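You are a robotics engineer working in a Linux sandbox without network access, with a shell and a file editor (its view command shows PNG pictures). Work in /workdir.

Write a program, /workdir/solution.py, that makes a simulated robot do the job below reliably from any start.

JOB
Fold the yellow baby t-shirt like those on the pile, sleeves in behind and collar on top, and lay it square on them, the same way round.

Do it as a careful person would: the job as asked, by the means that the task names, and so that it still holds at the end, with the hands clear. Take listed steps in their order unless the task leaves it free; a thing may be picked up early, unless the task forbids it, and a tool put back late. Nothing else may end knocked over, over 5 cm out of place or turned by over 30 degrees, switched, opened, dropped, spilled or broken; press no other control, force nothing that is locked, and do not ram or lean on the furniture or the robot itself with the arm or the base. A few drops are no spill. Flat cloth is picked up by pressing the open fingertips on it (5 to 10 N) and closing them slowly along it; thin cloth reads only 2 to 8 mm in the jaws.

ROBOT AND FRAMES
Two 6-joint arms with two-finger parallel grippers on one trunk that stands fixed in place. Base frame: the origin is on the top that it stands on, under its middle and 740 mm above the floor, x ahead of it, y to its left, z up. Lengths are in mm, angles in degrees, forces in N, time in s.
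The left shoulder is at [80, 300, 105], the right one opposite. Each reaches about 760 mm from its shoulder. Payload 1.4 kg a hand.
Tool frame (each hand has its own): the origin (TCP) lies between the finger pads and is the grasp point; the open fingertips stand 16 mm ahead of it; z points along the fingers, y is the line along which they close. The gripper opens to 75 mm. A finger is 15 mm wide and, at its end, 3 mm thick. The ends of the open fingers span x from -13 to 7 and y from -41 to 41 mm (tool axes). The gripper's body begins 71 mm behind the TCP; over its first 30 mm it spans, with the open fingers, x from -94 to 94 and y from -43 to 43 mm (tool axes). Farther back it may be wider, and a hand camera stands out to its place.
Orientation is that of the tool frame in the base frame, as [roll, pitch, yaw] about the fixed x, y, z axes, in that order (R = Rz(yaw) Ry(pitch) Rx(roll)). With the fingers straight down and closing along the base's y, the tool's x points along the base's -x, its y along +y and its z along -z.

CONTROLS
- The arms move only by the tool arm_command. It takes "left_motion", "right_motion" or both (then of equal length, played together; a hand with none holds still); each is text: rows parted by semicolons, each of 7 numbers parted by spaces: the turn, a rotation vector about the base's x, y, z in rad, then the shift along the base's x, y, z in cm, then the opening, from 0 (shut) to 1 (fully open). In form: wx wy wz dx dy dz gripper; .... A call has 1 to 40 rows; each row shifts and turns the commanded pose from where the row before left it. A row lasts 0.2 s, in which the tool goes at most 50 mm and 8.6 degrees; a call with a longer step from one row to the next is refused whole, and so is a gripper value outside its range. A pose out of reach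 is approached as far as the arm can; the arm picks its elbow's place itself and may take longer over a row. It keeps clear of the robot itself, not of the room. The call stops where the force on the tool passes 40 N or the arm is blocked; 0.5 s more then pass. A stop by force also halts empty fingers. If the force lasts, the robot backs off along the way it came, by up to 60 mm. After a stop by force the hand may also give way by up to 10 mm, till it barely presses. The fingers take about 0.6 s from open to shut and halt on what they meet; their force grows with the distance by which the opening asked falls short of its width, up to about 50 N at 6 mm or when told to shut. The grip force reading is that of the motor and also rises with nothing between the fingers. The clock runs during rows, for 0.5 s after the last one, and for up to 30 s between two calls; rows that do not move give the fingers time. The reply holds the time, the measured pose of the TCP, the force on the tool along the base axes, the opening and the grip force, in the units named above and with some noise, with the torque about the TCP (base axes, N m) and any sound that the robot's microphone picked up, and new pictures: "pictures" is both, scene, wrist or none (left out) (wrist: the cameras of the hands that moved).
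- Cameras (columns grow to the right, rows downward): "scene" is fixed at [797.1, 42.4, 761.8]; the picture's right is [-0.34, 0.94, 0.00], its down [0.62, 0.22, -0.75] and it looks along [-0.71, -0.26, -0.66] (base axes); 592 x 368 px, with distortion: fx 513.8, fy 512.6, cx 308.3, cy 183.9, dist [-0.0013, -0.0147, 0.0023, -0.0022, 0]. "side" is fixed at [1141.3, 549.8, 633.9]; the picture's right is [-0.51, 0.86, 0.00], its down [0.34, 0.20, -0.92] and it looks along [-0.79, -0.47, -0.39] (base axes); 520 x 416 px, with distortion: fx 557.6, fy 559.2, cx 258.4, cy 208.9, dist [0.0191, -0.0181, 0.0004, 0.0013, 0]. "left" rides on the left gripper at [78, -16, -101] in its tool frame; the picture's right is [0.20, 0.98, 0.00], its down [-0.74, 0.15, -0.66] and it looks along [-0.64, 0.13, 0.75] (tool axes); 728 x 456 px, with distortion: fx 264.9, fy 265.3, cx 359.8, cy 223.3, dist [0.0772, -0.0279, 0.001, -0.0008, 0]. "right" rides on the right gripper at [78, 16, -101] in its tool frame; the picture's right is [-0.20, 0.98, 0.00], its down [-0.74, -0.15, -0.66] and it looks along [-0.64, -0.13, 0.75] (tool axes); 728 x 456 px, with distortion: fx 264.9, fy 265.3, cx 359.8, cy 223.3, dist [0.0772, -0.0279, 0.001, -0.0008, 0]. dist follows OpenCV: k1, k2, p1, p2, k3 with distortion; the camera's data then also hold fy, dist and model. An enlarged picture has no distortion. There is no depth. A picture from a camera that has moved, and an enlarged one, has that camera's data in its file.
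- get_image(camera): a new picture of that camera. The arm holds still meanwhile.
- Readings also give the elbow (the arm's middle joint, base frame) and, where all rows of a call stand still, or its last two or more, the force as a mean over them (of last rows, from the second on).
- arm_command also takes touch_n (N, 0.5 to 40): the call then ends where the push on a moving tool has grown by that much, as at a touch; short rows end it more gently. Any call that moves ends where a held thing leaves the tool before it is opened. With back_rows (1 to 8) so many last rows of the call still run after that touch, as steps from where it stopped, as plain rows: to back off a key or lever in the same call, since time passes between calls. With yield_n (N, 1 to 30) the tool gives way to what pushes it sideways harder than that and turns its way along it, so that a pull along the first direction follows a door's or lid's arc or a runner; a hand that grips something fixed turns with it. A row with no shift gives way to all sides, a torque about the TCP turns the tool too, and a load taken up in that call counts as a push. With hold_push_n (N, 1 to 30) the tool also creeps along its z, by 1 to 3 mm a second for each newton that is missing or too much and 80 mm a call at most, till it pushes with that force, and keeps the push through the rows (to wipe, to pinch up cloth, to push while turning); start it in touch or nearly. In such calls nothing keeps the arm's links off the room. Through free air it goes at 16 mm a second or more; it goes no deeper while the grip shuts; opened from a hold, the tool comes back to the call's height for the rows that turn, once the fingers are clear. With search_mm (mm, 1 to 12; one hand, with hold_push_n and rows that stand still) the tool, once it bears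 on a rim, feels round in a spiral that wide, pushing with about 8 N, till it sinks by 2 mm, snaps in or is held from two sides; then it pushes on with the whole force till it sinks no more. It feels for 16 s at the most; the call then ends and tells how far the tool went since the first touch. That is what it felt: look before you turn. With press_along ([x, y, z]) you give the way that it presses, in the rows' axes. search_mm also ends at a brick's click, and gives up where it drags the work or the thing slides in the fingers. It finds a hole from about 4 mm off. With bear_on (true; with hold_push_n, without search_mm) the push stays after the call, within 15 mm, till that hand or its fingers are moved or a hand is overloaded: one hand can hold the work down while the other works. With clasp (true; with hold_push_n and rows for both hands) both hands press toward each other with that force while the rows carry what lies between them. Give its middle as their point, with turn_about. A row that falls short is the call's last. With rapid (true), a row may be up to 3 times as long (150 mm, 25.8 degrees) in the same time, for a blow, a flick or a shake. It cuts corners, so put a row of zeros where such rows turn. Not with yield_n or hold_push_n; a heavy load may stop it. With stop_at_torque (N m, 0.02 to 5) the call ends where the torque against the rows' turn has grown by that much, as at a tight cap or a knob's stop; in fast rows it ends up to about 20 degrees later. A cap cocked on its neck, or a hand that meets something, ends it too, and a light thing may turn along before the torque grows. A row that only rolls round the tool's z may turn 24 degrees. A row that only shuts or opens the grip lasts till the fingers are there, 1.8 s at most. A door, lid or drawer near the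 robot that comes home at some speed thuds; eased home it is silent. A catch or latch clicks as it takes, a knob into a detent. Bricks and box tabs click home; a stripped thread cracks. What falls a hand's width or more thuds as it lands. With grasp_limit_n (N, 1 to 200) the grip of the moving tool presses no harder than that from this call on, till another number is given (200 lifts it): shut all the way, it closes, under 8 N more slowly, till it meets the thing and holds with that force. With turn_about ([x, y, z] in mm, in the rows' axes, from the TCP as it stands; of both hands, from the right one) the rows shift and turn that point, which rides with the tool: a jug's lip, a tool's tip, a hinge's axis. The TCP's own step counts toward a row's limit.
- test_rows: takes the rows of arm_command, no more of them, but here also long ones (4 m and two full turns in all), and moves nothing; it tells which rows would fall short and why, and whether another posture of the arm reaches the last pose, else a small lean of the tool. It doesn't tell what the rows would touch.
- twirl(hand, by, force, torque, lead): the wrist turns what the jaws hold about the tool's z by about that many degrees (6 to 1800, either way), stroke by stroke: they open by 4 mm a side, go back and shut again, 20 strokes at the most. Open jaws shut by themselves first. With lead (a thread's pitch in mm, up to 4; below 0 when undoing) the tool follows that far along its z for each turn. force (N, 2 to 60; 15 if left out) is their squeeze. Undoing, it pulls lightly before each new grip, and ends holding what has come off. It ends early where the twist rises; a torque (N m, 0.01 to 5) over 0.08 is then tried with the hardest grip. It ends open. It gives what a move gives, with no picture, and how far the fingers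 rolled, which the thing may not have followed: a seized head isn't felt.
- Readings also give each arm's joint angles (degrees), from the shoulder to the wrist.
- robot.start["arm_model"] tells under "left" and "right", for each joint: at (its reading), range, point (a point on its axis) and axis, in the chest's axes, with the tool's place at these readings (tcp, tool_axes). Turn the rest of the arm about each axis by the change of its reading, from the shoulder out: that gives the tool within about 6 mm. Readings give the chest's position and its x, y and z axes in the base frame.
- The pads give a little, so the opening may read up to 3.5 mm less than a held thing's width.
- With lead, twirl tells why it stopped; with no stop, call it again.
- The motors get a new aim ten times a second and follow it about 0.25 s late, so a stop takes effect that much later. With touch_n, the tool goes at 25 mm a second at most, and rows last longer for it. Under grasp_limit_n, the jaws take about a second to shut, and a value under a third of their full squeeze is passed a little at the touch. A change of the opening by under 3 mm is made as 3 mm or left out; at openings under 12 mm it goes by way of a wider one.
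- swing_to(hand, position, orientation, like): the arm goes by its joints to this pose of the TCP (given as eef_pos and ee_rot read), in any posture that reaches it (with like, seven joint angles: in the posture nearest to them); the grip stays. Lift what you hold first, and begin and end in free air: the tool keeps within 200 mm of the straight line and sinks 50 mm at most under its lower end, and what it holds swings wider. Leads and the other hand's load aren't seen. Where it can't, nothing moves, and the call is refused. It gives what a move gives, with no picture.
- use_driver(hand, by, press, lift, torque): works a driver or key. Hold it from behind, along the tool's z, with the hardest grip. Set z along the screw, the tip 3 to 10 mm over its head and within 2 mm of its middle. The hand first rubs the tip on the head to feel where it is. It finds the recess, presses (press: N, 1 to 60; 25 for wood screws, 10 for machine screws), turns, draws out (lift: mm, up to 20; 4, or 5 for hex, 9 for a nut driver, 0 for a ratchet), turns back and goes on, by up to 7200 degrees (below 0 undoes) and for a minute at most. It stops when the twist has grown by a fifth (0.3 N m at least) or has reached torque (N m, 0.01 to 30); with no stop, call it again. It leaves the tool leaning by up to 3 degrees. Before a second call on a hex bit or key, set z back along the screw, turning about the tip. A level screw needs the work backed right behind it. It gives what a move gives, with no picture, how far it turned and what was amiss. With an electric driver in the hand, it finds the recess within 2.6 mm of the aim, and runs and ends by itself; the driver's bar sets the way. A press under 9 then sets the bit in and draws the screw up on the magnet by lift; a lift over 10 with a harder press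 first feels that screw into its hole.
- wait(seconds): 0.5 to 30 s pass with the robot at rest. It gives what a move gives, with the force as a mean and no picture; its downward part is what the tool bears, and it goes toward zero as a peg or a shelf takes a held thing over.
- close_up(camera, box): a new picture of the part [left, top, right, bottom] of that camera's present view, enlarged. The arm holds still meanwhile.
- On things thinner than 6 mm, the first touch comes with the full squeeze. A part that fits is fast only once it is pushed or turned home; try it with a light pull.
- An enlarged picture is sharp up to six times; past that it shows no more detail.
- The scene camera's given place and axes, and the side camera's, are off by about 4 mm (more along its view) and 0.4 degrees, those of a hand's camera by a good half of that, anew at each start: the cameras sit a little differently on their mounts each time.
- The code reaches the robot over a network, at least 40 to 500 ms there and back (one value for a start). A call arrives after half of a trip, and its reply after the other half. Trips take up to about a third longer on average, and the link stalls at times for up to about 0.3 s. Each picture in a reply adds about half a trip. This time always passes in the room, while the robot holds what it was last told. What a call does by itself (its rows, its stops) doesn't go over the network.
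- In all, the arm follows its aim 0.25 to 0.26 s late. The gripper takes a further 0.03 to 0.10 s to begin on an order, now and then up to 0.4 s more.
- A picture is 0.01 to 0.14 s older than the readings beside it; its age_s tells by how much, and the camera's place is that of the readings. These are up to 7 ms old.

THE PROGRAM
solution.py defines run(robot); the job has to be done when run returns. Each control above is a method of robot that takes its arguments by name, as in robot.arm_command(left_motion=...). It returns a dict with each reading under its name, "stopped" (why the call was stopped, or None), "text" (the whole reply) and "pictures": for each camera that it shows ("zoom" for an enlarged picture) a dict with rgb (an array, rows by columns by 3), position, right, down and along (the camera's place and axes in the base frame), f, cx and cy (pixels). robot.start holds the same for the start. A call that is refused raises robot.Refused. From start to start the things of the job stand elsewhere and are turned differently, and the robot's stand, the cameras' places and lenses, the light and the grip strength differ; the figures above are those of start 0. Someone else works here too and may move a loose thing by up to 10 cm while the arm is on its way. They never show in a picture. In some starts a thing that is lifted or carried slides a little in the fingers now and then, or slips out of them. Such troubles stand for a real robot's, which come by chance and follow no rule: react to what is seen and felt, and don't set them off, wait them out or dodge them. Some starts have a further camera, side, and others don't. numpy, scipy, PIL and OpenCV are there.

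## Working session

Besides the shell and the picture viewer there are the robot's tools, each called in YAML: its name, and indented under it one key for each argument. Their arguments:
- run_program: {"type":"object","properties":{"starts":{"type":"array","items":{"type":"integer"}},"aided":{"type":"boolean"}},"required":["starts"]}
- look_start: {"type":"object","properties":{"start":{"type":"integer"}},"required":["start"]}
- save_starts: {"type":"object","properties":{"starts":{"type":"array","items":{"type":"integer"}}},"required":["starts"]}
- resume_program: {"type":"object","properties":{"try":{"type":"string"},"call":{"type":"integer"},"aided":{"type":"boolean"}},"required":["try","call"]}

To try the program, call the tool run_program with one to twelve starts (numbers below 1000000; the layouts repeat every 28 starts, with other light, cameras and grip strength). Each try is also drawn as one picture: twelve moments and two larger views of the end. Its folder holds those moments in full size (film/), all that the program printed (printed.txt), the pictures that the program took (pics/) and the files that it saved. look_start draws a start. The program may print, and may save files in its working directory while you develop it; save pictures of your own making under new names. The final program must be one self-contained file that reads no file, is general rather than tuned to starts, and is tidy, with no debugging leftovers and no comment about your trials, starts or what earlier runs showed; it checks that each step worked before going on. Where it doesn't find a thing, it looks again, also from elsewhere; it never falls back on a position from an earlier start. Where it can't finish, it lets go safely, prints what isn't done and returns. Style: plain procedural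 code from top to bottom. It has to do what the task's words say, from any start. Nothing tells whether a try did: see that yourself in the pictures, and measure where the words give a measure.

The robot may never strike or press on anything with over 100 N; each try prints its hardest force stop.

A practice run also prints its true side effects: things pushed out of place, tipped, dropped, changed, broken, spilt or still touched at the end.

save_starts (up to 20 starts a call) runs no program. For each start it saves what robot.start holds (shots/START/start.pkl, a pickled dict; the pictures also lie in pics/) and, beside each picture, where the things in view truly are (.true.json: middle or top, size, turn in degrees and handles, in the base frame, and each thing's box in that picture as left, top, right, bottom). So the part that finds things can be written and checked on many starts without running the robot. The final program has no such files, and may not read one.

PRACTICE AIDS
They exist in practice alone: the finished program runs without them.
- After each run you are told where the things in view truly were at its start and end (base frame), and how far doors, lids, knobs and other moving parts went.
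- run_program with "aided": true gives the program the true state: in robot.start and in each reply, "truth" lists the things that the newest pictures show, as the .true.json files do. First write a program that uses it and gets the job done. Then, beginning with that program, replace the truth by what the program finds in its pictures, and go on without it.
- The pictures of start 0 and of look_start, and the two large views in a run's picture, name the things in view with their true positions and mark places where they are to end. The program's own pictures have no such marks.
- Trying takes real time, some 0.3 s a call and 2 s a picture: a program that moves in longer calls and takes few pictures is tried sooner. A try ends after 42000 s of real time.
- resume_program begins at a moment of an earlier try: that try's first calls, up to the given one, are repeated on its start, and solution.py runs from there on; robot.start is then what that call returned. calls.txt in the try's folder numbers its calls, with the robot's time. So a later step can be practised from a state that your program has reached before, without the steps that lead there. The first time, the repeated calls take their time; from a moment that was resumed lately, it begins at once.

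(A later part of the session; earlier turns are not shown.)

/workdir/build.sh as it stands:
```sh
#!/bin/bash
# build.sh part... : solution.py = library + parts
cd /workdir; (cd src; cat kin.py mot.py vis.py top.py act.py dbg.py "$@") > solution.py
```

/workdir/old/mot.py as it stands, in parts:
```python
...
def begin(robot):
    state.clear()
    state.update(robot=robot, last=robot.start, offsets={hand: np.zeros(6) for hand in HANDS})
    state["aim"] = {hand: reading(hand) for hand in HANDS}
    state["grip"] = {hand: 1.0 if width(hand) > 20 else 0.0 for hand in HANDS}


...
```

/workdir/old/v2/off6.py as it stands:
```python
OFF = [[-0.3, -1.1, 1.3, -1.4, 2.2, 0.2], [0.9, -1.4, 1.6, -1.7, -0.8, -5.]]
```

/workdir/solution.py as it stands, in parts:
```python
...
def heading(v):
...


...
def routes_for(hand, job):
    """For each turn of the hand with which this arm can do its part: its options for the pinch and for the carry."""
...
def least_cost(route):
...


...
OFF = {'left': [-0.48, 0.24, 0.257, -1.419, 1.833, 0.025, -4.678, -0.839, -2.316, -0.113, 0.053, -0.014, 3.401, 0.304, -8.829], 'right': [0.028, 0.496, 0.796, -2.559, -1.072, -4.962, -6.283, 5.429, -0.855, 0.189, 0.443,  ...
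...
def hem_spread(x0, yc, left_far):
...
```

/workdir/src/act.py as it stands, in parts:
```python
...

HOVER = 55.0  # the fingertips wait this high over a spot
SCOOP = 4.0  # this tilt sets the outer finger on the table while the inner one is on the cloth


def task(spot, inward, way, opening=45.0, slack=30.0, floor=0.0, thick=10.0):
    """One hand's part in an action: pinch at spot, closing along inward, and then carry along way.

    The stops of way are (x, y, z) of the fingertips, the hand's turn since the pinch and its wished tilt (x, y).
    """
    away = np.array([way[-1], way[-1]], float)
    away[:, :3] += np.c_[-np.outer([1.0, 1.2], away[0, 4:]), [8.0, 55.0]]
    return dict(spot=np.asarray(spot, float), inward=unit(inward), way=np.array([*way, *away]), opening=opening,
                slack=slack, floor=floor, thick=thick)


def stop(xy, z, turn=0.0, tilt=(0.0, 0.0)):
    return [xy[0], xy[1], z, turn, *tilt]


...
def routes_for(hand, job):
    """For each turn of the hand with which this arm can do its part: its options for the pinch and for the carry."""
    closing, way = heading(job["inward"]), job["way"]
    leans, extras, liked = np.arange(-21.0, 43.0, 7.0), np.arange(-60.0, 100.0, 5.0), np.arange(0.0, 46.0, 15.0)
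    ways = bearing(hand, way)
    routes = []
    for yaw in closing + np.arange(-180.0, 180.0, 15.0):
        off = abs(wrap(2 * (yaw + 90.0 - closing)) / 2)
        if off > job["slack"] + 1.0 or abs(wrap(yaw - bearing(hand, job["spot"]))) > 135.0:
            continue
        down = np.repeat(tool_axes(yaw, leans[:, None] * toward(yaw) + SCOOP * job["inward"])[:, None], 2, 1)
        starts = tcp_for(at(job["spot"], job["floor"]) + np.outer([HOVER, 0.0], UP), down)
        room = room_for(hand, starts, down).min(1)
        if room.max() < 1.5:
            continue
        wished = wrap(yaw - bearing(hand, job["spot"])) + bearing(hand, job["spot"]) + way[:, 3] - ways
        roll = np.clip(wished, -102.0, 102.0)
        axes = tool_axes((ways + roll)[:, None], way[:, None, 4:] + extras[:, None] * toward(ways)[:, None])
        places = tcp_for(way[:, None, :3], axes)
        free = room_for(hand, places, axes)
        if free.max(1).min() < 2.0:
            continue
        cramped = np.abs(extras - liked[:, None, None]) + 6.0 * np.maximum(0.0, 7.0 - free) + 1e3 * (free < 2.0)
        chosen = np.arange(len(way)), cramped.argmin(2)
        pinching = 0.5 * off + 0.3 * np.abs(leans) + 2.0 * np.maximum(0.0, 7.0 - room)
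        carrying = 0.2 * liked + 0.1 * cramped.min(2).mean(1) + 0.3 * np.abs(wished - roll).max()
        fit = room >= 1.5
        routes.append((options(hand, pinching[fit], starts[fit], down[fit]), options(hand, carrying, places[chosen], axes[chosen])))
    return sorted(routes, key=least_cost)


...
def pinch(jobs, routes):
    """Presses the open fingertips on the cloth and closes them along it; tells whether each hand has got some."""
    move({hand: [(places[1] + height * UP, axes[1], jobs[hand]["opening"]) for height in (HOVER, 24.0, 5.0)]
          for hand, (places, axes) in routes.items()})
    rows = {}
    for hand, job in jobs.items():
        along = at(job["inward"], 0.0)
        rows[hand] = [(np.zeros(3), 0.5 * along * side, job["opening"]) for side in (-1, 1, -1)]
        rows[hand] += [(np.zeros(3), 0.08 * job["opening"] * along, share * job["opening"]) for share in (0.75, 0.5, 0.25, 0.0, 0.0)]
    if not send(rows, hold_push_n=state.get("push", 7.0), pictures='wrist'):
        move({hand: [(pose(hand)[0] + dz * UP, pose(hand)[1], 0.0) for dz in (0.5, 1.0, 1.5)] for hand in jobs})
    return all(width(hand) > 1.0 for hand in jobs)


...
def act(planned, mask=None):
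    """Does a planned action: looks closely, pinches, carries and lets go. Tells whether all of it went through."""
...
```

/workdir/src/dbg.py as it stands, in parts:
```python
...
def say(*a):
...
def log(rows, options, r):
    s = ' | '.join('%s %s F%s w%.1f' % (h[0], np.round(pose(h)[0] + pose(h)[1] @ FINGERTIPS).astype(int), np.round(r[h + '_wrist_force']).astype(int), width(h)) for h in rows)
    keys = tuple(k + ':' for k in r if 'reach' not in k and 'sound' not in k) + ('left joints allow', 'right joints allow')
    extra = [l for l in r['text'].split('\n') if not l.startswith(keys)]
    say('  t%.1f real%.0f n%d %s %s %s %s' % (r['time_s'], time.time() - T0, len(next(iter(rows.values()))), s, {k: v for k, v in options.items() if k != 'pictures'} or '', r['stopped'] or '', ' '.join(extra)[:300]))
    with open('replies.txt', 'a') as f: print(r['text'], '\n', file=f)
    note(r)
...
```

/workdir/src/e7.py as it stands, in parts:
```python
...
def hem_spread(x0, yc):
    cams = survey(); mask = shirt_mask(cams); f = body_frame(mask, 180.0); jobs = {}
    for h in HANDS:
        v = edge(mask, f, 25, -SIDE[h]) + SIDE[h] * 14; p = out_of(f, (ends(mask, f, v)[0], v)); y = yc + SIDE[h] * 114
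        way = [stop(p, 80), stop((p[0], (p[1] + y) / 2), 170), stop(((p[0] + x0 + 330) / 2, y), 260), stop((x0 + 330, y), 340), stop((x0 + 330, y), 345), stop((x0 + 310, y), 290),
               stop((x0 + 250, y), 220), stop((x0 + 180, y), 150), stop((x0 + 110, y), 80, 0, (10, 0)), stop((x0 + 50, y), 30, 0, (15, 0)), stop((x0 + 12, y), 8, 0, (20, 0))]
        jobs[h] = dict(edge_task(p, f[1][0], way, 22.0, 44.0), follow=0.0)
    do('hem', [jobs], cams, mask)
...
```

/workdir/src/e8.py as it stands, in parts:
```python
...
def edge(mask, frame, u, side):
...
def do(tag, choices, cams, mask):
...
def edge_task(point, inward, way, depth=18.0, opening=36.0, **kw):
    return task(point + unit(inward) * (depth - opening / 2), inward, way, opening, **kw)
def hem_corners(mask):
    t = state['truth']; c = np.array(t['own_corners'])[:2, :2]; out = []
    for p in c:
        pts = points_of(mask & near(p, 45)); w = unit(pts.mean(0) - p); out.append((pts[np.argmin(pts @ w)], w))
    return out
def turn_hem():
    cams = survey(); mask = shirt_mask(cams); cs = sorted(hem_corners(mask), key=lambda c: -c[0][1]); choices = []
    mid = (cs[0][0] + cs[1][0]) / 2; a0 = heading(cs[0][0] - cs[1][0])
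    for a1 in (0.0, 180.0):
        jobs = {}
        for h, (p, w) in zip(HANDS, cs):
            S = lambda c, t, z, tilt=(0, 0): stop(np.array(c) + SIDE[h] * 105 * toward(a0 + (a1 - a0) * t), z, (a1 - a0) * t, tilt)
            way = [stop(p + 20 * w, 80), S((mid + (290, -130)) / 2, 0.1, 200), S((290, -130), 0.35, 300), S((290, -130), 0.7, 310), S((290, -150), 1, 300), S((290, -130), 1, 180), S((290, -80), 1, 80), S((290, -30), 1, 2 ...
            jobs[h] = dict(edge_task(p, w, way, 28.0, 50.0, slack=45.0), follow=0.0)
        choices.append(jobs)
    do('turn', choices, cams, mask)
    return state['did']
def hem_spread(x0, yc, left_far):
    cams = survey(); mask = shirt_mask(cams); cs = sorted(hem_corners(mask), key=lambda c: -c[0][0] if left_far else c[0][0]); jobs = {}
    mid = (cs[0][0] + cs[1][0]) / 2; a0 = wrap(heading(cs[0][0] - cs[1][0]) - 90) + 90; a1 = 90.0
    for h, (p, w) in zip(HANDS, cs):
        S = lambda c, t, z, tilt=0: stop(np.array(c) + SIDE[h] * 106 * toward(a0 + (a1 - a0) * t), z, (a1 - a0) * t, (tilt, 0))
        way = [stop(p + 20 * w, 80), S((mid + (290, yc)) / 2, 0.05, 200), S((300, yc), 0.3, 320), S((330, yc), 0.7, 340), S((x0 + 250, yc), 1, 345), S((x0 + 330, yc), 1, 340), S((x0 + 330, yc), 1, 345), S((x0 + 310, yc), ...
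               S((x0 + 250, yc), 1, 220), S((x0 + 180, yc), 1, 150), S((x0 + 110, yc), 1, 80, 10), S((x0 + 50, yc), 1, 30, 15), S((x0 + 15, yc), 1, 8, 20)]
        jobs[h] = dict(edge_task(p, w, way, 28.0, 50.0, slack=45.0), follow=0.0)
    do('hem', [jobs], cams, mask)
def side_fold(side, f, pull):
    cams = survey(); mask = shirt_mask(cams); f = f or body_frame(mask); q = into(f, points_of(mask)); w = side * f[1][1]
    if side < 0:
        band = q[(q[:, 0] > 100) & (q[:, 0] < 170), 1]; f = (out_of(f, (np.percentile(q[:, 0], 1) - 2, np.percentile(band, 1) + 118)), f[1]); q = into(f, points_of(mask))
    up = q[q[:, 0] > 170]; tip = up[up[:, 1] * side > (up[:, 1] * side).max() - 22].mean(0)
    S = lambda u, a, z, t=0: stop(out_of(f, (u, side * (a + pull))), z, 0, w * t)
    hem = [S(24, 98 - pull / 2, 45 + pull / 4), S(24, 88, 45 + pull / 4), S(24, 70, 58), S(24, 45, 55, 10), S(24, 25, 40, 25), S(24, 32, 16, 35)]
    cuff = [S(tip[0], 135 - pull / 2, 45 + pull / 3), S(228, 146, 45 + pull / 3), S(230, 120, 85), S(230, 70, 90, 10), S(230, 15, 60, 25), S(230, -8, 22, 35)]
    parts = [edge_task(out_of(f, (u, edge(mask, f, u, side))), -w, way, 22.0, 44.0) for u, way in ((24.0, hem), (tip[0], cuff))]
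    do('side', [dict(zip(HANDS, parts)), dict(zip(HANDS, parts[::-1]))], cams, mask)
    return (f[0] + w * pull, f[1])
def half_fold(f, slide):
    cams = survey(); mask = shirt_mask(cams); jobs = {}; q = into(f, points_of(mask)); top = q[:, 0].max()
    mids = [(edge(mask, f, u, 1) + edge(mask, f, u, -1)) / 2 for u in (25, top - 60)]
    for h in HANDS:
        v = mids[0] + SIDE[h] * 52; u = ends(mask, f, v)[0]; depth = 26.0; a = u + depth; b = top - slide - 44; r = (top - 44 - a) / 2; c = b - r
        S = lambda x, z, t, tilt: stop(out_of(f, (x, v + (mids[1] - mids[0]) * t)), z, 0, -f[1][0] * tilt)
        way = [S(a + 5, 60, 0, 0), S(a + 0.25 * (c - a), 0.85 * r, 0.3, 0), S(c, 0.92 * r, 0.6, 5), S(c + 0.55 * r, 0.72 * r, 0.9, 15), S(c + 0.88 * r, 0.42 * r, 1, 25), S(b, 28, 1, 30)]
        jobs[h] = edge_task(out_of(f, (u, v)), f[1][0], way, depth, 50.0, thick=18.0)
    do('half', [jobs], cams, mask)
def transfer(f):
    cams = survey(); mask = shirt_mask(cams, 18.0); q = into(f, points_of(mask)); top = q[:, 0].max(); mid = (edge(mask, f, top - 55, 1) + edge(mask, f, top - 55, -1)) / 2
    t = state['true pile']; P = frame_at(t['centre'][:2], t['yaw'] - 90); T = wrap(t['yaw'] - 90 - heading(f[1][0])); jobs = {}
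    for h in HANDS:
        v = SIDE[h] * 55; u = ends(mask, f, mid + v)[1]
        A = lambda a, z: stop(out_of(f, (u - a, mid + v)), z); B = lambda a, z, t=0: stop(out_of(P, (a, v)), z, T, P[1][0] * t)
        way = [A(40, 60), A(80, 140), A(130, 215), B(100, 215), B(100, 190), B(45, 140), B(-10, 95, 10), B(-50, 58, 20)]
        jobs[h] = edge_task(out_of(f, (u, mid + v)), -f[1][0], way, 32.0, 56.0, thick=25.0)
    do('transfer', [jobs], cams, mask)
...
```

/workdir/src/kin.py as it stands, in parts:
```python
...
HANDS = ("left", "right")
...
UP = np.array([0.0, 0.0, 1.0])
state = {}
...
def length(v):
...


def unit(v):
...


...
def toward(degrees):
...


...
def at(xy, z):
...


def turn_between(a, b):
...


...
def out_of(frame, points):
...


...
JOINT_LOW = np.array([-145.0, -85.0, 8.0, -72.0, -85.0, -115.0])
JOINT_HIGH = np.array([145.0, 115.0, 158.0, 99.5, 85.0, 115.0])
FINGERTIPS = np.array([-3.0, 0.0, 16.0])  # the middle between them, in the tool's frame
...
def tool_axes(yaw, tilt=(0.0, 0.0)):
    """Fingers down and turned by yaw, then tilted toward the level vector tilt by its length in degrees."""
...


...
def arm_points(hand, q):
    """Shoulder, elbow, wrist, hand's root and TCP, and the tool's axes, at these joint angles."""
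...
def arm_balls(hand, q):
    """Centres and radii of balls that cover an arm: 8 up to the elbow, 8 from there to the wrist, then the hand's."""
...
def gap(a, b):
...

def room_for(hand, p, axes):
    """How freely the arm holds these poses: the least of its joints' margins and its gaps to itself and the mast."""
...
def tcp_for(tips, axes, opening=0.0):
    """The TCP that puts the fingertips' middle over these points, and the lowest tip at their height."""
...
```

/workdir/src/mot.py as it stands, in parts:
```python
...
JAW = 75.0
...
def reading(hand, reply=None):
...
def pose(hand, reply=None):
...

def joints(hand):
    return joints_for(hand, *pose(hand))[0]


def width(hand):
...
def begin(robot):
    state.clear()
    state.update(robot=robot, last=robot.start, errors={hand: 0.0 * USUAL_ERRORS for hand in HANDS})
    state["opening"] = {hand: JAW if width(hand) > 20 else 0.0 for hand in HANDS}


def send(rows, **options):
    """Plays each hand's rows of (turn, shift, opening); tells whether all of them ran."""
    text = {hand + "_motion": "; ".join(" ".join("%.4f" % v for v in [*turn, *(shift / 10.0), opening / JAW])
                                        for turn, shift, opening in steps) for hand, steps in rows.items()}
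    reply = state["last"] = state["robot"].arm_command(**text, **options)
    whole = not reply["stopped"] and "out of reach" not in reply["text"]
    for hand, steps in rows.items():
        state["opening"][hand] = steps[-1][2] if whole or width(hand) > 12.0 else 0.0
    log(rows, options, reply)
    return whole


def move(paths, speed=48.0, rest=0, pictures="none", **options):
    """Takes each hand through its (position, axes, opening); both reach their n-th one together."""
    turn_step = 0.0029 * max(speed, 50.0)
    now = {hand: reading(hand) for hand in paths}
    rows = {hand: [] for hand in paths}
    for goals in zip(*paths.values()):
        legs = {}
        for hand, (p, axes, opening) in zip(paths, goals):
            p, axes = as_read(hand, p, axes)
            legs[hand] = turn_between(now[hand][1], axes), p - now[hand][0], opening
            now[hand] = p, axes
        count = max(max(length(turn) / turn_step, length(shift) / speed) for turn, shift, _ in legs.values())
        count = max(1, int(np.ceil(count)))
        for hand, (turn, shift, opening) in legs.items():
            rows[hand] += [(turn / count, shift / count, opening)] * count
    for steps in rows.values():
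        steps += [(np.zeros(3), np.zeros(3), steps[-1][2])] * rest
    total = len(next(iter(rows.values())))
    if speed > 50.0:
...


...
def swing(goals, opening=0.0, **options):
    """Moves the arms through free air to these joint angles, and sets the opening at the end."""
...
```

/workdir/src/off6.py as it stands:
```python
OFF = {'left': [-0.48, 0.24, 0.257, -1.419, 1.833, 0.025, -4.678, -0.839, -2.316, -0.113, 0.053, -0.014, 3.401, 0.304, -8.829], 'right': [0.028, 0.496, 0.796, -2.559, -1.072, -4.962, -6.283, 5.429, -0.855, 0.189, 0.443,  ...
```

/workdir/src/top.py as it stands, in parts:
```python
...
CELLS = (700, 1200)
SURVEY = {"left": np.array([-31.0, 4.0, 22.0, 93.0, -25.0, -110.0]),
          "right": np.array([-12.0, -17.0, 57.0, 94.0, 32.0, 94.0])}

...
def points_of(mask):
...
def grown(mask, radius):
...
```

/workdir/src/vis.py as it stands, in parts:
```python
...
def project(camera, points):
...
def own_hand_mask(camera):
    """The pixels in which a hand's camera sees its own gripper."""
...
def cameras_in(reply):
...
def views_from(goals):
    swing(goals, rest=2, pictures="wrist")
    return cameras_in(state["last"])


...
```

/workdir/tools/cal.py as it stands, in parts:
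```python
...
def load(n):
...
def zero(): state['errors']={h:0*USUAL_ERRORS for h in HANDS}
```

```bash
cd /workdir; python3 - <<'EOF'
import re,glob
for f in sorted(glob.glob('runs/008_*/log.txt'))+sorted(glob.glob('runs/01[1-6]_start6/log.txt')):
    L=open(f).read().split('\n'); out=[]; prev={}
    for i,l in enumerate(L):
        m=re.findall(r'([lr]) \[\s*(-?\d+)\s+(-?\d+)\s+(-?\d+)\].*?F\[\s*(-?\d+)\s+(-?\d+)\s+(-?\d+)\] w([\d.]+)',l)
        for h,x,y,z,a,b,c,w in m:
            w=float(w)
            if h in prev and prev[h][0]>32 and prev[h][1]<45 and w<prev[h][0]-10 and int(z)<45:
                nxt=[float(v) for l2 in L[i+1:i+3] for v in re.findall(h+r' \[.*?w([\d.]+)',l2)[:1]]
                out.append('%s(F%s)%.1f>%s'%(h,c,w,nxt[0] if nxt else ''))
            prev[h]=w,int(z)
    print(f[5:16],L[0][:11] if '008' in f else '',' '.join(out))
EOF
grep -h "held thing" runs/008_start*/log.txt | sed 's/.*stopped/stopped/' | cut -c1-260 | head -3; sed -n 60,80p old/act.py
```

```text
008_start0/ {'force': 0 r(F3)8.0>7.3 r(F27)5.2>3.1 l(F4)30.4>3.8 r(F16)30.1>3.8 l(F16)4.9>4.2 r(F10)4.5>4.5 l(F12)6.3>4.5 r(F10)6.3>5.9
008_start1/ {'force': 1 r(F10)7.0>6.0 r(F9)5.0>3.2 l(F8)6.2>5.6 r(F8)7.0>6.8 l(F9)5.2>4.8 r(F7)6.6>6.0 l(F9)5.6>3.2 r(F8)4.8>4.4
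008_start10 {'force': 0 r(F17)8.1>7.8 r(F1)5.3>5.3 l(F5)3.6>3.6 r(F3)6.4>6.2 l(F6)1.7>1.7 r(F16)6.4>5.6 l(F2)0.0>0.0 r(F0)3.9>2.8
008_start14 {'force': 1 r(F8)7.5>6.7 r(F8)5.5>5.2 l(F5)1.2>0.9 r(F8)6.7>6.4 l(F8)4.6>4.6 r(F5)4.3>4.3
008_start2/ {'force': 0 r(F21)7.4>6.6 r(F25)6.2>5.9 l(F10)3.2>3.1 r(F20)7.2>3.8 l(F10)4.9>2.7 r(F16)3.2>2.9 l(F16)5.3>4.9 r(F1)3.6>3.6
008_start3/ {'force': 1 r(F8)6.9>6.7 r(F3)30.0>0.0 l(F8)3.1>2.9 r(F8)4.4>4.2 l(F6)2.1>2.1 r(F8)7.6>7.3 l(F8)4.2>2.5 r(F8)9.4>9.0
008_start4/ {'force': 0 r(F32)5.2>4.5 r(F16)4.0>3.8 l(F7)3.8>3.8 r(F15)6.8>4.2 l(F0)1.5>1.5 r(F0)5.0>4.8 l(F4)14.0>2.0 r(F7)14.8>4.0 r(F-2)3.5>
008_start5/ {'force': 1 r(F9)2.5>2.3 r(F10)5.6>3.2 l(F8)3.4>3.4 r(F8)5.8>5.6 l(F7)3.2>3.2 r(F8)5.8>3.2 l(F8)4.0>4.0 r(F9)5.6>5.0
008_start6/ {'force': 0 r(F18)9.6>9.4 r(F4)3.5>3.4 l(F3)31.0>4.2 r(F3)28.3>4.5 l(F9)3.5>3.4 r(F9)2.9>2.7 l(F2)4.5>4.5 r(F1)2.2>2.2
008_start7/ {'force': 1 r(F7)7.7>7.6 r(F8)8.2>7.4 l(F4)43.7>4.3 r(F5)45.2>6.8 l(F8)6.5>6.4 r(F8)4.8>4.4 l(F7)6.1>3.6 r(F9)6.4>6.1
008_start8/ {'force': 0 r(F32)8.9>7.0 r(F0)2.6>2.6 l(F5)14.8>3.7 r(F12)13.3>5.2 l(F10)8.1>8.1 r(F1)6.3>6.3 l(F14)4.4>4.1 r(F18)8.1>7.4
008_start9/ {'force': 1 r(F7)2.2>2.2 r(F8)4.0>3.8 l(F8)5.0>4.6 r(F8)6.1>3.9 l(F8)6.0>4.3 r(F10)4.3>4.0 l(F9)3.1>3.1 r(F6)4.2>3.9
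011_start6/  
012_start6/  l(F6)1.9>1.9 r(F8)1.8>1.4 l(F7)2.7>2.7 r(F7)2.9>2.1 r(F7)3.4>3.2 r(F3)2.2>2.2 l(F0)0.0>40.0 r(F2)0.0>40.0
013_start6/  l(F7)2.1>23.8 r(F6)3.0>23.8 l(F7)3.0>24.0 r(F8)3.0>24.0 r(F6)2.2>24.2 r(F14)2.6>23.7 l(F12)2.6>2.6 r(F6)2.2>2.2 r(F10)7.8>7.4
014_start6/  l(F8)2.2>24.3 r(F8)2.2>24.3 l(F9)2.9>39.8 r(F6)0.0>40.0
015_start6/  
016_start6/  l(F14)2.2>24.2 r(F11)2.1>24.2 l(F10)3.0>23.8 r(F7)2.9>23.8 l(F7)4.5>24.5 r(F8)3.7>24.2 l(F7)2.7>39.7 r(F1)0.0>40.0
stopped in row 2 (left hand): the held thing left the tool; the commanded pose is now the measured one 
stopped in row 6 (right hand): the held thing left the tool; the commanded pose is now the measured one 
stopped in row 3 (left hand): the held thing left the tool; the commanded pose is now the measured one 
    return reachable_axes(hand, p, way + np.clip(wrap(yaw - way), -100.0, 100.0), least_lean)


def pinch(spots, grips, opening=0.8):
    """Presses the open fingertips on the cloth at each hand's spot and closes them along it."""
    axes = {hand: tool_axes(*grips[hand]) for hand in spots}
    goals = {hand: PARKED[hand] for hand in HANDS}
    for hand in spots:
        above = on_table(spots[hand], axes[hand], 130.0)
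        goals[hand] = joints_for(hand, above, reachable_axes(hand, above, grips[hand][0]))[0]
    swing(goals, opening)
    move({hand: [(on_table(spots[hand], axes[hand], 60.0), axes[hand])] for hand in spots}, pictures="wrist")
    closing = [opening * share for share in (0.75, 0.5, 0.25, 0.0)]
    if state["variant"]["force"]:
        move({hand: [(on_table(spots[hand], axes[hand], 6.0), axes[hand])] for hand in spots}, speed=30.0)
        move({hand: [(*aimed(hand), grip) for grip in [opening] * 4 + closing] for hand in spots}, hold_push_n=7.0)
    else:
        move({hand: [(on_table(spots[hand], axes[hand], z), axes[hand]) for z in (12.0, -4.0)] for hand in spots}, speed=30.0)
        move({hand: [(*aimed(hand), grip) for grip in closing] for hand in spots})
```

```bash
cd /workdir; cat > /tmp/a8.py <<'EOF'
exec(open('/workdir/tools/cal.py').read())
D=load(6); zero(); state['last']=D[15]; base={c['hand']:c for c in cameras_in(D[15])}
own={h:~grown(own_hand_mask(c),6) for h,c in base.items()}
g=np.array([(x,y,0.) for x in range(100,521,30) for y in range(-430,331,30)]); W=np.where(g[:,1]>180,0.3,1.)*np.where(g[:,0]>470,.5,1)*np.where((g[:,1]>-330)&(g[:,1]<120)&(g[:,0]<480),3,1)
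def cam(h,q):
    c=base[h]; p,A=c['tool']; P,B=arm_points(h,q); T=B@A.T
    return dict(c,position=P[-1]+T@(c['position']-p),axes=c['axes']@T.T)
def cover(h,q,balls):
    c=cam(h,q); uv=project(c,g); ok=((uv>12)&(uv<[716,444])).all(1); u=np.clip(uv.astype(int),0,[727,455]); ok&=own[h][u[:,1],u[:,0]]
    w=unit(g-c['position'])
    for k,(C,R) in balls.items():
        if k==h: C,R=C[:14],R[:14]
        d=C-c['position']; t=w@d.T; ok&=~((t>0)&((d**2).sum(1)-t**2<np.clip(R,26,44)**2)).any(1)
    return ok,c['position']
def score(x,show=False):
    Q={'left':x[:6],'right':x[6:]}; balls={h:arm_balls(h,Q[h]) for h in HANDS}; s=0
    for h,y in(('left',20),('right',-190)):
        q=Q[h]; m=np.minimum(q-JOINT_LOW,JOINT_HIGH-q)-[10,10,24,11,8,10]; s+=np.minimum(m,0).sum()*10
        ok,p=cover(h,q,balls); s+=100*(W*ok).sum()/W.sum()-0.04*length(p[:2]-[280,y])+0.02*min(p[2],560)
        P,B=arm_points(h,q); s+=5*min(room_for(h,P[-1],B)-6,0)
        if show: print(h,q.round(),p.round(),(W*ok).sum()/W.sum()); print('\n'.join(''.join('#' if v else '.' for v in r[::-1]) for r in ok.reshape(15,-1)[::-1]))
    s+=2*min(gap(*balls.values())-45,0); return s
rng=np.random.default_rng(0); R=[]
for k in range(14):
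    x=np.r_[SURVEY['left'],SURVEY['right']]
    if k>1: x=x+rng.normal(0,1,12)*np.tile([15,10,10,5,30,90],2)
    s=score(x)
    for i in range(2500):
        y=x+rng.normal(0,rng.choice([1,3,10]),12)*(rng.random(12)<.35); t=score(y)
        if t>=s: x,s=y,t
    R.append((s,x))
R.sort(key=lambda r:-r[0]); print([round(r[0]) for r in R], score(np.r_[SURVEY['left'],SURVEY['right']]))
score(R[0][1],True)
EOF
time python3 /tmp/a8.py
```

```text
[190, 189, 188, 187, 187, 186, 186, 184, 184, 183, 183, 177, 175, 163] -98.85993368649676
left [ -26.   -6.   41.   86.  -31. -104.] [206.  84. 573.] 0.9279432624113476
............##############
...........###############
.........#################
........##################
.....#.###################
.....#####################
.....#####################
.....#####################
...#######################
.#########################
.########################.
..#######################.
..######################..
..#####################...
.......##############.#...
right [ 56. -35.  64.  88.   1.  96.] [  34. -127.  504.] 0.9
################..........
##################........
####################.##...
#######################...
#######################...
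######################....
######################....
##########################
.#########################
..########################
...#######################
....#####################.
.....####################.
......###############.....
.......#########..........
real	0m36.792s
user	0m36.938s
sys	0m0.048s
```

```bash
cd /workdir; sed -i 's/-0.04\*length(p\[:2\]-\[280,y\])/-0.0012*length(p[:2]-[280,y])**2/; s/range(14)/range(24)/' /tmp/a8.py; echo "score(R[1][1],True)" >> /tmp/a8.py; python3 /tmp/a8.py
```

```text
[188, 185, 185, 185, 185, 185, 185, 183, 183, 183, 182, 181, 181, 180, 177, 174, 167, 161, 155, 147, 140, 129, 99, 85] -103.11179091949951
left [ -27.    7.   33.   88.  -30. -105.] [273.  46. 547.] 0.901985815602837
.............#############
............##############
..........################
.........#################
.....#.###################
.....#####################
.....#####################
.....#####################
....#####################.
.########################.
.#######################..
..#####################...
..#####################...
..####################....
........#############.....
right [-6. -9. 63. 88. 52. 88.] [ 277. -194.  507.] 0.7791489361702129
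#############.............
##############............
###############...........
################..........
#################.........
##################........
#####################.....
####################......
.###################......
.###################......
..#####################...
..#####################...
..#####################...
...###################....
...##################.....
left [ -29.    8.   32.   88.  -34. -100.] [252.  41. 548.] 0.8943262411347518
...............###########
.............#############
...........###############
......#..#################
......####################
......####################
......####################
.....#####################
..########################
..########################
..########################
..#######################.
..######################..
......#################...
..........###########.....
right [ -6. -15.  68.  88.  40.  94.] [ 276. -187.  491.] 0.7676595744680852
....############..........
....############..........
....#############.........
....##############........
....##############........
.....##############.......
.....###############......
.....################.....
.....#################....
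.....#################....
.....#################....
.....#################....
.....###################..
.........###############..
.............########.##..
```

```bash
cd /workdir
python3 - <<'EOF'
s=open('src/top.py').read()
s=s.replace('[-31.0, 4.0, 22.0, 93.0, -25.0, -110.0]','[-27.0, 7.0, 33.0, 88.0, -30.0, -105.0]').replace('[-12.0, -17.0, 57.0, 94.0, 32.0, 94.0]','[-6.0, -9.0, 63.0, 88.0, 52.0, 88.0]')
open('src/top.py','w').write(s)
s=open('src/mot.py').read()
s=s.replace('''    state["opening"] = {hand: JAW if''','''    state["aim"] = {hand: reading(hand) for hand in HANDS}
    state["opening"] = {hand: JAW if''')
s=s.replace('''    for hand, steps in rows.items():
        state["opening"][hand] = steps[-1][2] if whole or width(hand) > 12.0 else 0.0
''','''    for hand, steps in rows.items():
        p, axes = state["aim"][hand]
        for turn, shift, opening in steps:
            p, axes = p + shift, Rotation.from_rotvec(turn).as_matrix() @ axes
        if "hold_push_n" in options:
            p = p + axes[:, 2] * ((reading(hand)[0] - p) @ axes[:, 2] + 3.0)
        state["aim"][hand] = (p, axes) if whole else reading(hand)
        state["opening"][hand] = opening if whole or width(hand) > 12.0 else 0.0
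''')
s=s.replace('now = {hand: reading(hand) for hand in paths}','now = dict(state["aim"])')
s=s.replace('''def joints(hand):''','''def lag(hand):
    """From where the hand has come to rest to where it is commanded."""
    return state["aim"][hand][0] - reading(hand)[0]


def joints(hand):''')
open('src/mot.py','w').write(s)
s=open('src/vis.py').read()
s=s.replace('''    swing(goals, rest=2, pictures="wrist")
''','''    """The hands' pictures at these joint angles. At rest in free air the readings also refine the commanded poses."""
    swing(goals, rest=2, pictures="wrist")
    for hand, (p, axes) in state["aim"].items():
        state["aim"][hand] = p - lag(hand) / 2, Rotation.from_rotvec(turn_between(axes, reading(hand)[1]) / 2).as_matrix() @ axes
''')
open('src/vis.py','w').write(s)
s=open('src/act.py').read()
a=s.index('HOVER ='); b=s.index('def stop')
s=s[:a]+'''HOVER = 55.0  # the fingertips wait this high over a spot
SCOOP = 2.0  # this tilt sets the outer finger on the table while the inner one is on the cloth


def task(spot, inward, way, opening=44.0, slack=30.0, floor=0.0, thick=10.0, brush=0.0):
    """One hand's part in an action: pinch with the inner finger on spot, closing along inward, and carry along way.

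    The stops of way are (x, y, z) of the fingertips, the hand's turn since the pinch and its wished tilt (x, y).
    The opened fingers leave along their length, after brushing over the cloth by brush.
    """
    away = np.array([way[-1], way[-1]], float)
    away[:, :3] += np.c_[-brush * unit(away[:, 4:]) - [[0.2], [1.0]] * away[:, 4:], [10.0, 55.0]]
    return dict(spot=np.asarray(spot, float), inward=unit(inward), way=np.array([*way, *away]), opening=opening,
                slack=slack, floor=floor, thick=thick)


'''+s[b:]
s=s.replace('''        down = np.repeat(tool_axes(yaw, leans[:, None] * toward(yaw) + SCOOP * job["inward"])[:, None], 2, 1)
        starts = tcp_for(at(job["spot"], job["floor"]) + np.outer([HOVER, 0.0], UP), down)
''','''        inward = toward(yaw + 90.0) * np.sign(toward(yaw + 90.0) @ job["inward"])
        down = np.repeat(tool_axes(yaw, leans[:, None] * toward(yaw) + SCOOP * inward)[:, None], 2, 1)
        starts = tcp_for(at(job["spot"] - inward * job["opening"] / 2, job["floor"]) + np.outer([HOVER, 0.0], UP), down)
''')
a=s.index('    move({hand: [(places[1] + height'); b=s.index('        rows[hand] = [(np.zeros(3), 0.5')
s=s[:a]+'''    move({hand: [(places[1] + height * UP, axes[1], jobs[hand]["opening"]) for height in (HOVER, 14.0 + jobs[hand]["thick"])]
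          for hand, (places, axes) in routes.items()})
    move({hand: [(places[1] + at(0.8 * lag(hand), height), axes[1], jobs[hand]["opening"]) for height in (16.0, 4.0)]
          for hand, (places, axes) in routes.items()})
    rows = {}
    for hand, job in jobs.items():
        along = at(routes[hand][1][1, :, 1], 0.0)
        along *= np.sign(along[:2] @ job["inward"])
        say("  inner finger off", hand, (pose(hand)[0] + pose(hand)[1] @ FINGERTIPS + along * job["opening"] / 2)[:2] - job["spot"], "along", along)
'''+s[b:]
open('src/act.py','w').write(s)
s=open('src/dbg.py').read()
s=s.replace("'%s %s F%s w%.1f' % (h[0], np.round(pose(h)[0] + pose(h)[1] @ FINGERTIPS).astype(int), ","'%s %s lag%s F%s w%.1f' % (h[0], np.round(pose(h)[0] + pose(h)[1] @ FINGERTIPS).astype(int), np.round(lag(h)).astype(int), ")
open('src/dbg.py','w').write(s)
s=open('src/e8.py').read()
s=s.replace("return task(point + unit(inward) * (depth - opening / 2), inward, way, opening, **kw)","return task(point + unit(inward) * depth, inward, way, opening, **kw)")
s=s.replace('''    return out
''','''    e = unit(out[1][0] - out[0][0]); n = np.array([-e[1], e[0]]); n *= np.sign(n @ (points_of(mask).mean(0) - out[0][0]))
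    return [(p + 34 * s * e + 15 * n, unit(s * e + 0.2 * n)) for (p, w), s in zip(out, (1, -1))]
''')
s=s.replace("stop(p + 20 * w, 80)","stop(p, 80)").replace("SIDE[h] * 105 *","SIDE[h] * 96 *").replace("SIDE[h] * 106 *","SIDE[h] * 96 *").replace("dict(edge_task(p, w, way, 28.0, 50.0, slack=45.0), follow=0.0)","task(p, w, way, slack=40.0, brush=22.0)")
a=s.index('    hem = [S(24'); b=s.index("    do('side'")
s=s[:a]+'''    hem = [S(24, 88 - pull / 2, 45 + pull / 4), S(24, 82, 45 + pull / 5), S(24, 68, 50), S(24, 50, 46, 10), S(24, 36, 34, 25), S(24, 40, 14, 35)]
    cuff = [S(tip[0], 130 - pull / 2, 45 + pull / 3), S(228, 136, 45 + pull / 3), S(230, 115, 80), S(230, 72, 82, 10), S(230, 25, 55, 25), S(230, 5, 20, 35)]
    parts = [edge_task(out_of(f, (u, edge(mask, f, u, side))), -w, way, 32.0, 44.0) for u, way in ((24.0, hem), (tip[0] - 5, cuff))]
'''+s[b:]
s=s.replace("depth = 26.0; a = u + depth; b = top - slide - 44; r = (top - 44 - a) / 2","depth = 34.0; a = u + depth; b = top - slide - 56; r = (top - 56 - a) / 2")
s=s.replace("way, 32.0, 56.0, thick=25.0","way, 36.0, 56.0, thick=25.0")
open('src/e8.py','w').write(s)
EOF
./build.sh off6.py e8.py; timeout 500 python3 tools/mock.py 6 2>&1 | tail
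```

```text
no plan hem
real 1
mock 6 t 23 held 10 calls 8
```

resume_program:
  try: "008_start6"
  call: 37
  aided: true

```text
start 6: the program ran to its end; ended at 108 s after 9 calls; force stops 0; side effects: none; picture: runs/017_start6/film.png
truly, at the start (base frame, mm): baby t-shirt middle [324.0, -192.0, 28.0], its own corners (two of the hem, then the upper outer ends) [[347.0, -171.0, 1.0], [314.0, -150.0, 1.0], [268.0, -218.0, 1.0], [384.0, -113.0, 24.0]], the middle of its top edge [387.0, -243.0, 8.0], 25% lying open; folded baby t-shirt middle [275.0, 166.0, 30.0], turned 95.0 degrees; folded baby t-shirt middle [279.0, 164.0, 10.0], turned 92.0 degrees
truly, at the end (base frame, mm): baby t-shirt middle [282.0, -93.0, 11.0], its own corners (two of the hem, then the upper outer ends) [[387.0, -7.0, 22.0], [187.0, 19.0, 12.0], [148.0, -168.0, 9.0], [444.0, -138.0, 7.0]], the middle of its top edge [247.0, -105.0, 2.0], 52% lying open; folded baby t-shirt middle [275.0, 166.0, 30.0], turned 95.0 degrees; folded baby t-shirt middle [279.0, 164.0, 10.0], turned 92.0 degrees
no plan hem
real 107
```

```bash
cd /workdir; cut -c1-200 runs/017_start6/log.txt; python3 tools/mont.py view/a.png 3 660 runs/017_start6/top0[12]*.png $(ls runs/017_start6/pics/*.png | sed -n 5,8p); cat > /tmp/b1.py <<'EOF'
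import numpy as np, pickle, sys, os
os.makedirs('/tmp/mock',exist_ok=True); os.chdir('/tmp/mock')
exec(open('/workdir/solution.py').read())
d=pickle.load(open('/workdir/runs/017_start6/top02_hem.pkl','rb')); state['errors']={h:np.array(OFF[h]) for h in HANDS}; state['truth']=d['truth']
survey=lambda:d['cameras']
def do(tag,choices,cams,mask):
    for jobs in choices:
        R={h:routes_for(h,jobs[h]) for h in jobs}
        for h in R: print(h,jobs[h]['spot'],jobs[h]['inward'],[(round(least_cost(r)),round(heading(-r[0]['axes'][0,0,:,0]))) for r in R[h]])
        for routes in itertools.product(*R.values()):
            print([gap((l["balls"][0][:, None], l["balls"][1]), r["balls"]).min(-1).max().round() for l,r in zip(*routes)], gap((routes[0][1]["balls"][0][:, None], routes[0][1]["balls"][1]), routes[1][1]["balls"]).max((0,1)).round())
hem_spread(150.,-105.,False)
EOF
python3 /tmp/b1.py
```

```text
  t84.9 real11 n5 l [344  12 428] lag[0 0 7] F[-1  0 -1] w0.0 | r [ 343 -155  389] lag[4 0 1] F[0 0 1] w0.0 {'rapid': True}  
KEPT 1 turn area 59928 {'top_z': 32.0, 'own_corners': [[384, -15, 10], [374, -267, 12], [208, -335, 15], [196, 47, 1]], 'lies_open': 0.65, 'neck': [252, -151, 6]}
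turn cost 24.27271445376556
  t88.5 real18 n11 l [367 -37  79] lag[ 2  3 -3] F[-4  4 -1] w44.5 | r [ 360 -252   78] lag[ 2 -5 -3] F[0 0 2] w44.2 {'rapid': True}  
close look left [364.  -55.6] [8. 3.] 0.01
close look right [ 359.  -235.6] [-2.  2.] 0.01
  t89.9 real21 n2 l [360 -28  24] lag[ 9 -6  1] F[ 3 -4  0] w44.5 | r [ 355 -255   29] lag[ 7 -2 -5] F[0 0 1] w44.2   
  t91.0 real24 n2 l [371 -37  10] lag[ 5 -2 -4] F[0 1 1] w44.5 | r [ 363 -256    8] lag[ 4 -3 -4] F[0 0 1] w44.2   
  inner finger off left [ 1.8 -2.4] along [-0.2 -1.  -0. ]
  inner finger off right [0.7 0.8] along [-0.2  1.   0. ]
  t93.3 real39 n8 l [369 -48  -3] lag[ 3 -8 -2] F[-2  6 10] w2.2 | r [ 361 -243   -7] lag[ 4  2 -3] F[ 1 -1  8] w2.6 {'hold_push_n': 7.0}  
  t100.8 real93 n33 l [390  36  57] lag[-4  1  8] F[ 1  0 -1] w24.3 | r [195  46  64] lag[-1 -9  0] F[ 0 -1 -1] w23.7   
turn ok True
  t104.6 real102 n15 l [346  12 430] lag[-1  0  5] F[ 0  0 -3] w0.0 | r [ 348 -156  389] lag[-1  0  1] F[ 1  0 -2] w0.0 {'rapid': True}  
KEPT 2 hem area 44752 {'top_z': 34.0, 'own_corners': [[387, -7, 22], [187, 19, 12], [148, -168, 9], [444, -138, 7]], 'lies_open': 0.52, 'neck': [247, -105, 2]}
  t107.2 real106 n7 l [295 301 365] lag[ 1 -1  2] F[ 1  1 -2] w0.0 | r [ 347 -156  389] lag[0 0 1] F[1 0 1] w0.0 {'rapid': True}  
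KEPT 3 end area 44571 {'top_z': 34.0, 'own_corners': [[387, -7, 22], [187, 19, 12], [148, -168, 9], [444, -138, 7]], 'lies_open': 0.52, 'neck': [247, -105, 2]}
TRUTH  {'centre': [282, -93, 11], 'top_z': 34.0, 'own_corners': [[387, -7, 22], [187, 19, 12], [148, -168, 9], [444, -138, 7]], 'lies_open': 0.52, 'neck': [247, -105, 2]}
left [210.1   8.2] [ 1.  -0.2] []
right [352.1   8.8] [-1.  -0.2] [(7, 101), (14, 86), (17, 116), (20, 71)]
```

View /workdir/view/a.png

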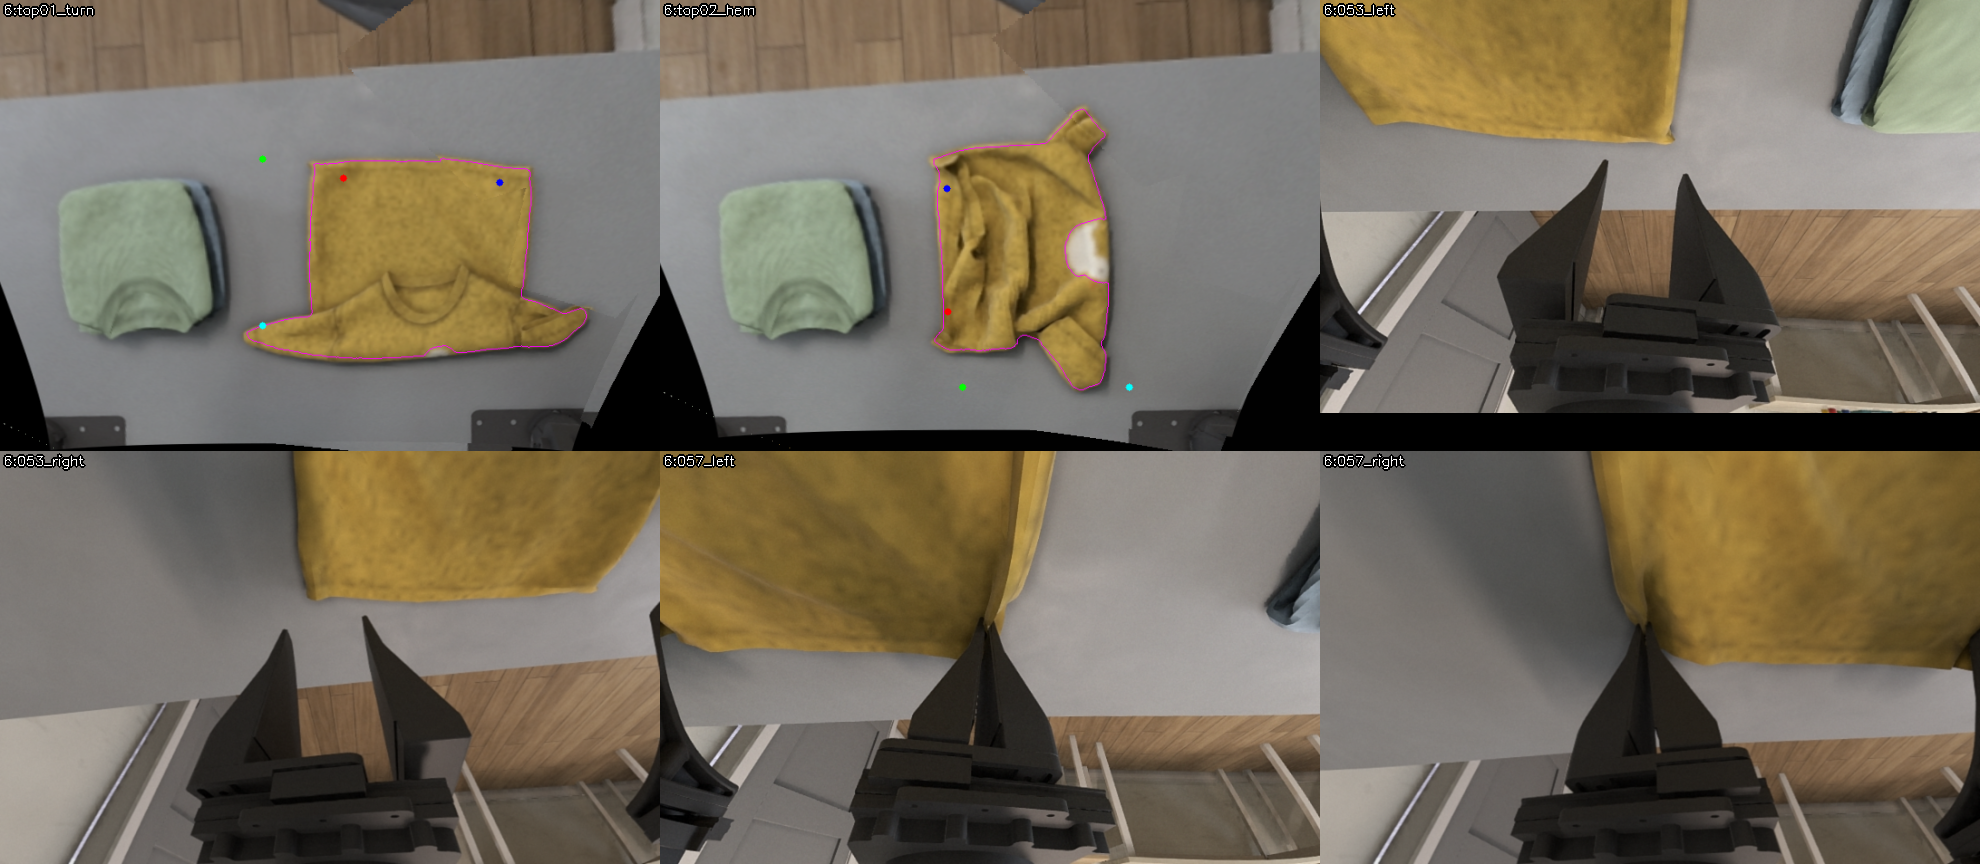

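```bash
cd /workdir; cat > /tmp/b2.py <<'EOF'
s=open('/tmp/b1.py').read().replace("exec(open('/workdir/solution.py').read())","exec(open('/workdir/solution.py').read().replace('        if free.max(1).min() < 2.0:','        print(hand,round(yaw),room.max().round(),free.max(1).round(),(wished-roll).round()[-1])\\n        if free.max(1).min() < 2.0:'))")
exec(s)
EOF
python3 /tmp/b2.py
```

```text
left -131 31.0 [ 31.  21.  23.  19.  18.  16.  16.  17.  18.  19.  23.  14.  -2. -11.  -9.] -42.0
left -116 40.0 [ 36.  24.  24.  19.  18.  16.  16.  17.  18.  19.  23.  14.  -2. -11.  -9.] -27.0
left -101 40.0 [ 40.  30.  27.  19.  18.  16.  16.  17.  18.  19.  23.  14.  -2. -11.  -9.] -12.0
left -86 37.0 [ 44.  36.  32.  25.  18.  16.  16.  17.  18.  19.  23.  14.  -2. -11. -11.] 0.0
left -71 33.0 [ 46.  41.  38.  40.  18.  16.  16.  17.  18.  19.  23.  14.  -2.  -9. -15.] 0.0
left 49 21.0 [21. 20. 26. 55. 69. 67. 68. 69. 64. 59. 49. 22.  4.  1.  6.] 0.0
left 64 2.0 [21. 20. 19. 50. 69. 67. 68. 69. 64. 58. 45. 19.  2. -2.  2.] 0.0
right -288 56.0 [60. 57. 56. 52. 55. 69. 69. 63. 53. 45. 33. 22. 18. 11.  3.] 0.0
right -273 48.0 [58. 58. 55. 52. 54. 69. 67. 62. 54. 42. 28. 22. 19. 12.  5.] 0.0
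right -258 33.0 [56. 57. 54. 52. 54. 69. 66. 62. 55. 39. 24. 19. 19. 15.  6.] 0.0
right -243 14.0 [54. 49. 55. 52. 54. 69. 67. 62. 55. 35. 21. 16. 16. 14.  8.] 0.0
right -63 12.0 [14. 14. 15. 15. 15. 13. 13. 14. 15. 18. 19. 12.  6.  3. -0.] -105.0
left [210.1   8.2] [ 1.  -0.2] []
right [352.1   8.8] [-1.  -0.2] [(7, 101), (14, 86), (17, 116), (20, 71)]
```

```bash
cd /workdir; python3 - <<'EOF'
s=open('src/act.py').read()
s=s.replace('''    leans, extras, liked = np.arange(-21.0, 43.0, 7.0), np.arange(-60.0, 100.0, 5.0), np.arange(0.0, 46.0, 15.0)
''','''    leans, liked = np.arange(-21.0, 43.0, 7.0), np.arange(0.0, 46.0, 15.0)
    extras, shares = np.array(list(itertools.product(np.arange(-45.0, 91.0, 7.5), (1.0, 0.5, 0.0)))).T
''')
s=s.replace("way[:, None, 4:] + extras[:, None] * toward(ways)[:, None])","shares[:, None] * way[:, None, 4:] + extras[:, None] * toward(ways)[:, None])")
s=s.replace('''+ 1e3 * (free < 2.0)
''','''+ 1e3 * (free < 2.0)
        cramped += 2.0 * np.outer(length(way[:, 4:]), 1.0 - shares)
''')
open('src/act.py','w').write(s)
EOF
./build.sh off6.py e8.py; python3 /tmp/b1.py | head -3;  timeout 500 python3 tools/mock.py 6 2>&1 | tail
```

```text
left [210.1   8.2] [ 1.  -0.2] [(22, 49), (34, 64)]
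right [352.1   8.8] [-1.  -0.2] [(7, 101), (14, 86), (17, 116), (20, 71)]
[np.float64(67.0), np.float64(11.0)] [ 11.  36.  69. 128. 141. 138. 138. 117. 114. 127. 132. 122.  85.  59.  66.]
WARN call 14 ('left', 'self') (2, 7, array([168., -49., 184.]))
real 3
mock 6 t 120 held 53 calls 42
```

```bash
cd /workdir; sed -i 's/stop(p, 80), S/S(mid, 0, 80), S/' src/e8.py; ./build.sh off6.py e8.py; python3 /tmp/b1.py | head -3;  timeout 500 python3 tools/mock.py 6 2>&1 | tail
```

```text
left [210.1   8.2] [ 1.  -0.2] [(22, 49), (35, 64)]
right [352.1   8.8] [-1.  -0.2] [(7, 101), (14, 86), (17, 116), (20, 71)]
[np.float64(67.0), np.float64(36.0)] [ 43.  36.  69. 128. 141. 138. 138. 117. 114. 127. 132. 122.  85.  59.  66.]
WARN call 14 ('left', 'self') (2, 7, array([168., -49., 184.]))
real 3
mock 6 t 119 held 52 calls 42
```

resume_program:
  try: "008_start6"
  call: 37
  aided: true

```text
start 6: the program ran to its end; ended at 188 s after 33 calls; force stops 0; side effects: none; picture: runs/018_start6/film.png
truly, at the start (base frame, mm): baby t-shirt middle [324.0, -192.0, 28.0], its own corners (two of the hem, then the upper outer ends) [[347.0, -171.0, 1.0], [314.0, -150.0, 1.0], [268.0, -218.0, 1.0], [384.0, -113.0, 24.0]], the middle of its top edge [387.0, -243.0, 8.0], 25% lying open; folded baby t-shirt middle [275.0, 166.0, 30.0], turned 95.0 degrees; folded baby t-shirt middle [279.0, 164.0, 10.0], turned 92.0 degrees
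truly, at the end (base frame, mm): baby t-shirt middle [279.0, -97.0, 16.0], its own corners (two of the hem, then the upper outer ends) [[140.0, -149.0, 2.0], [135.0, -37.0, 18.0], [363.0, -99.0, 15.0], [358.0, -116.0, 32.0]], the middle of its top edge [407.0, -97.0, 2.0], 34% lying open; folded baby t-shirt middle [275.0, 166.0, 30.0], turned 95.0 degrees; folded baby t-shirt middle [279.0, 164.0, 10.0], turned 92.0 degrees
slip half
real 494
```

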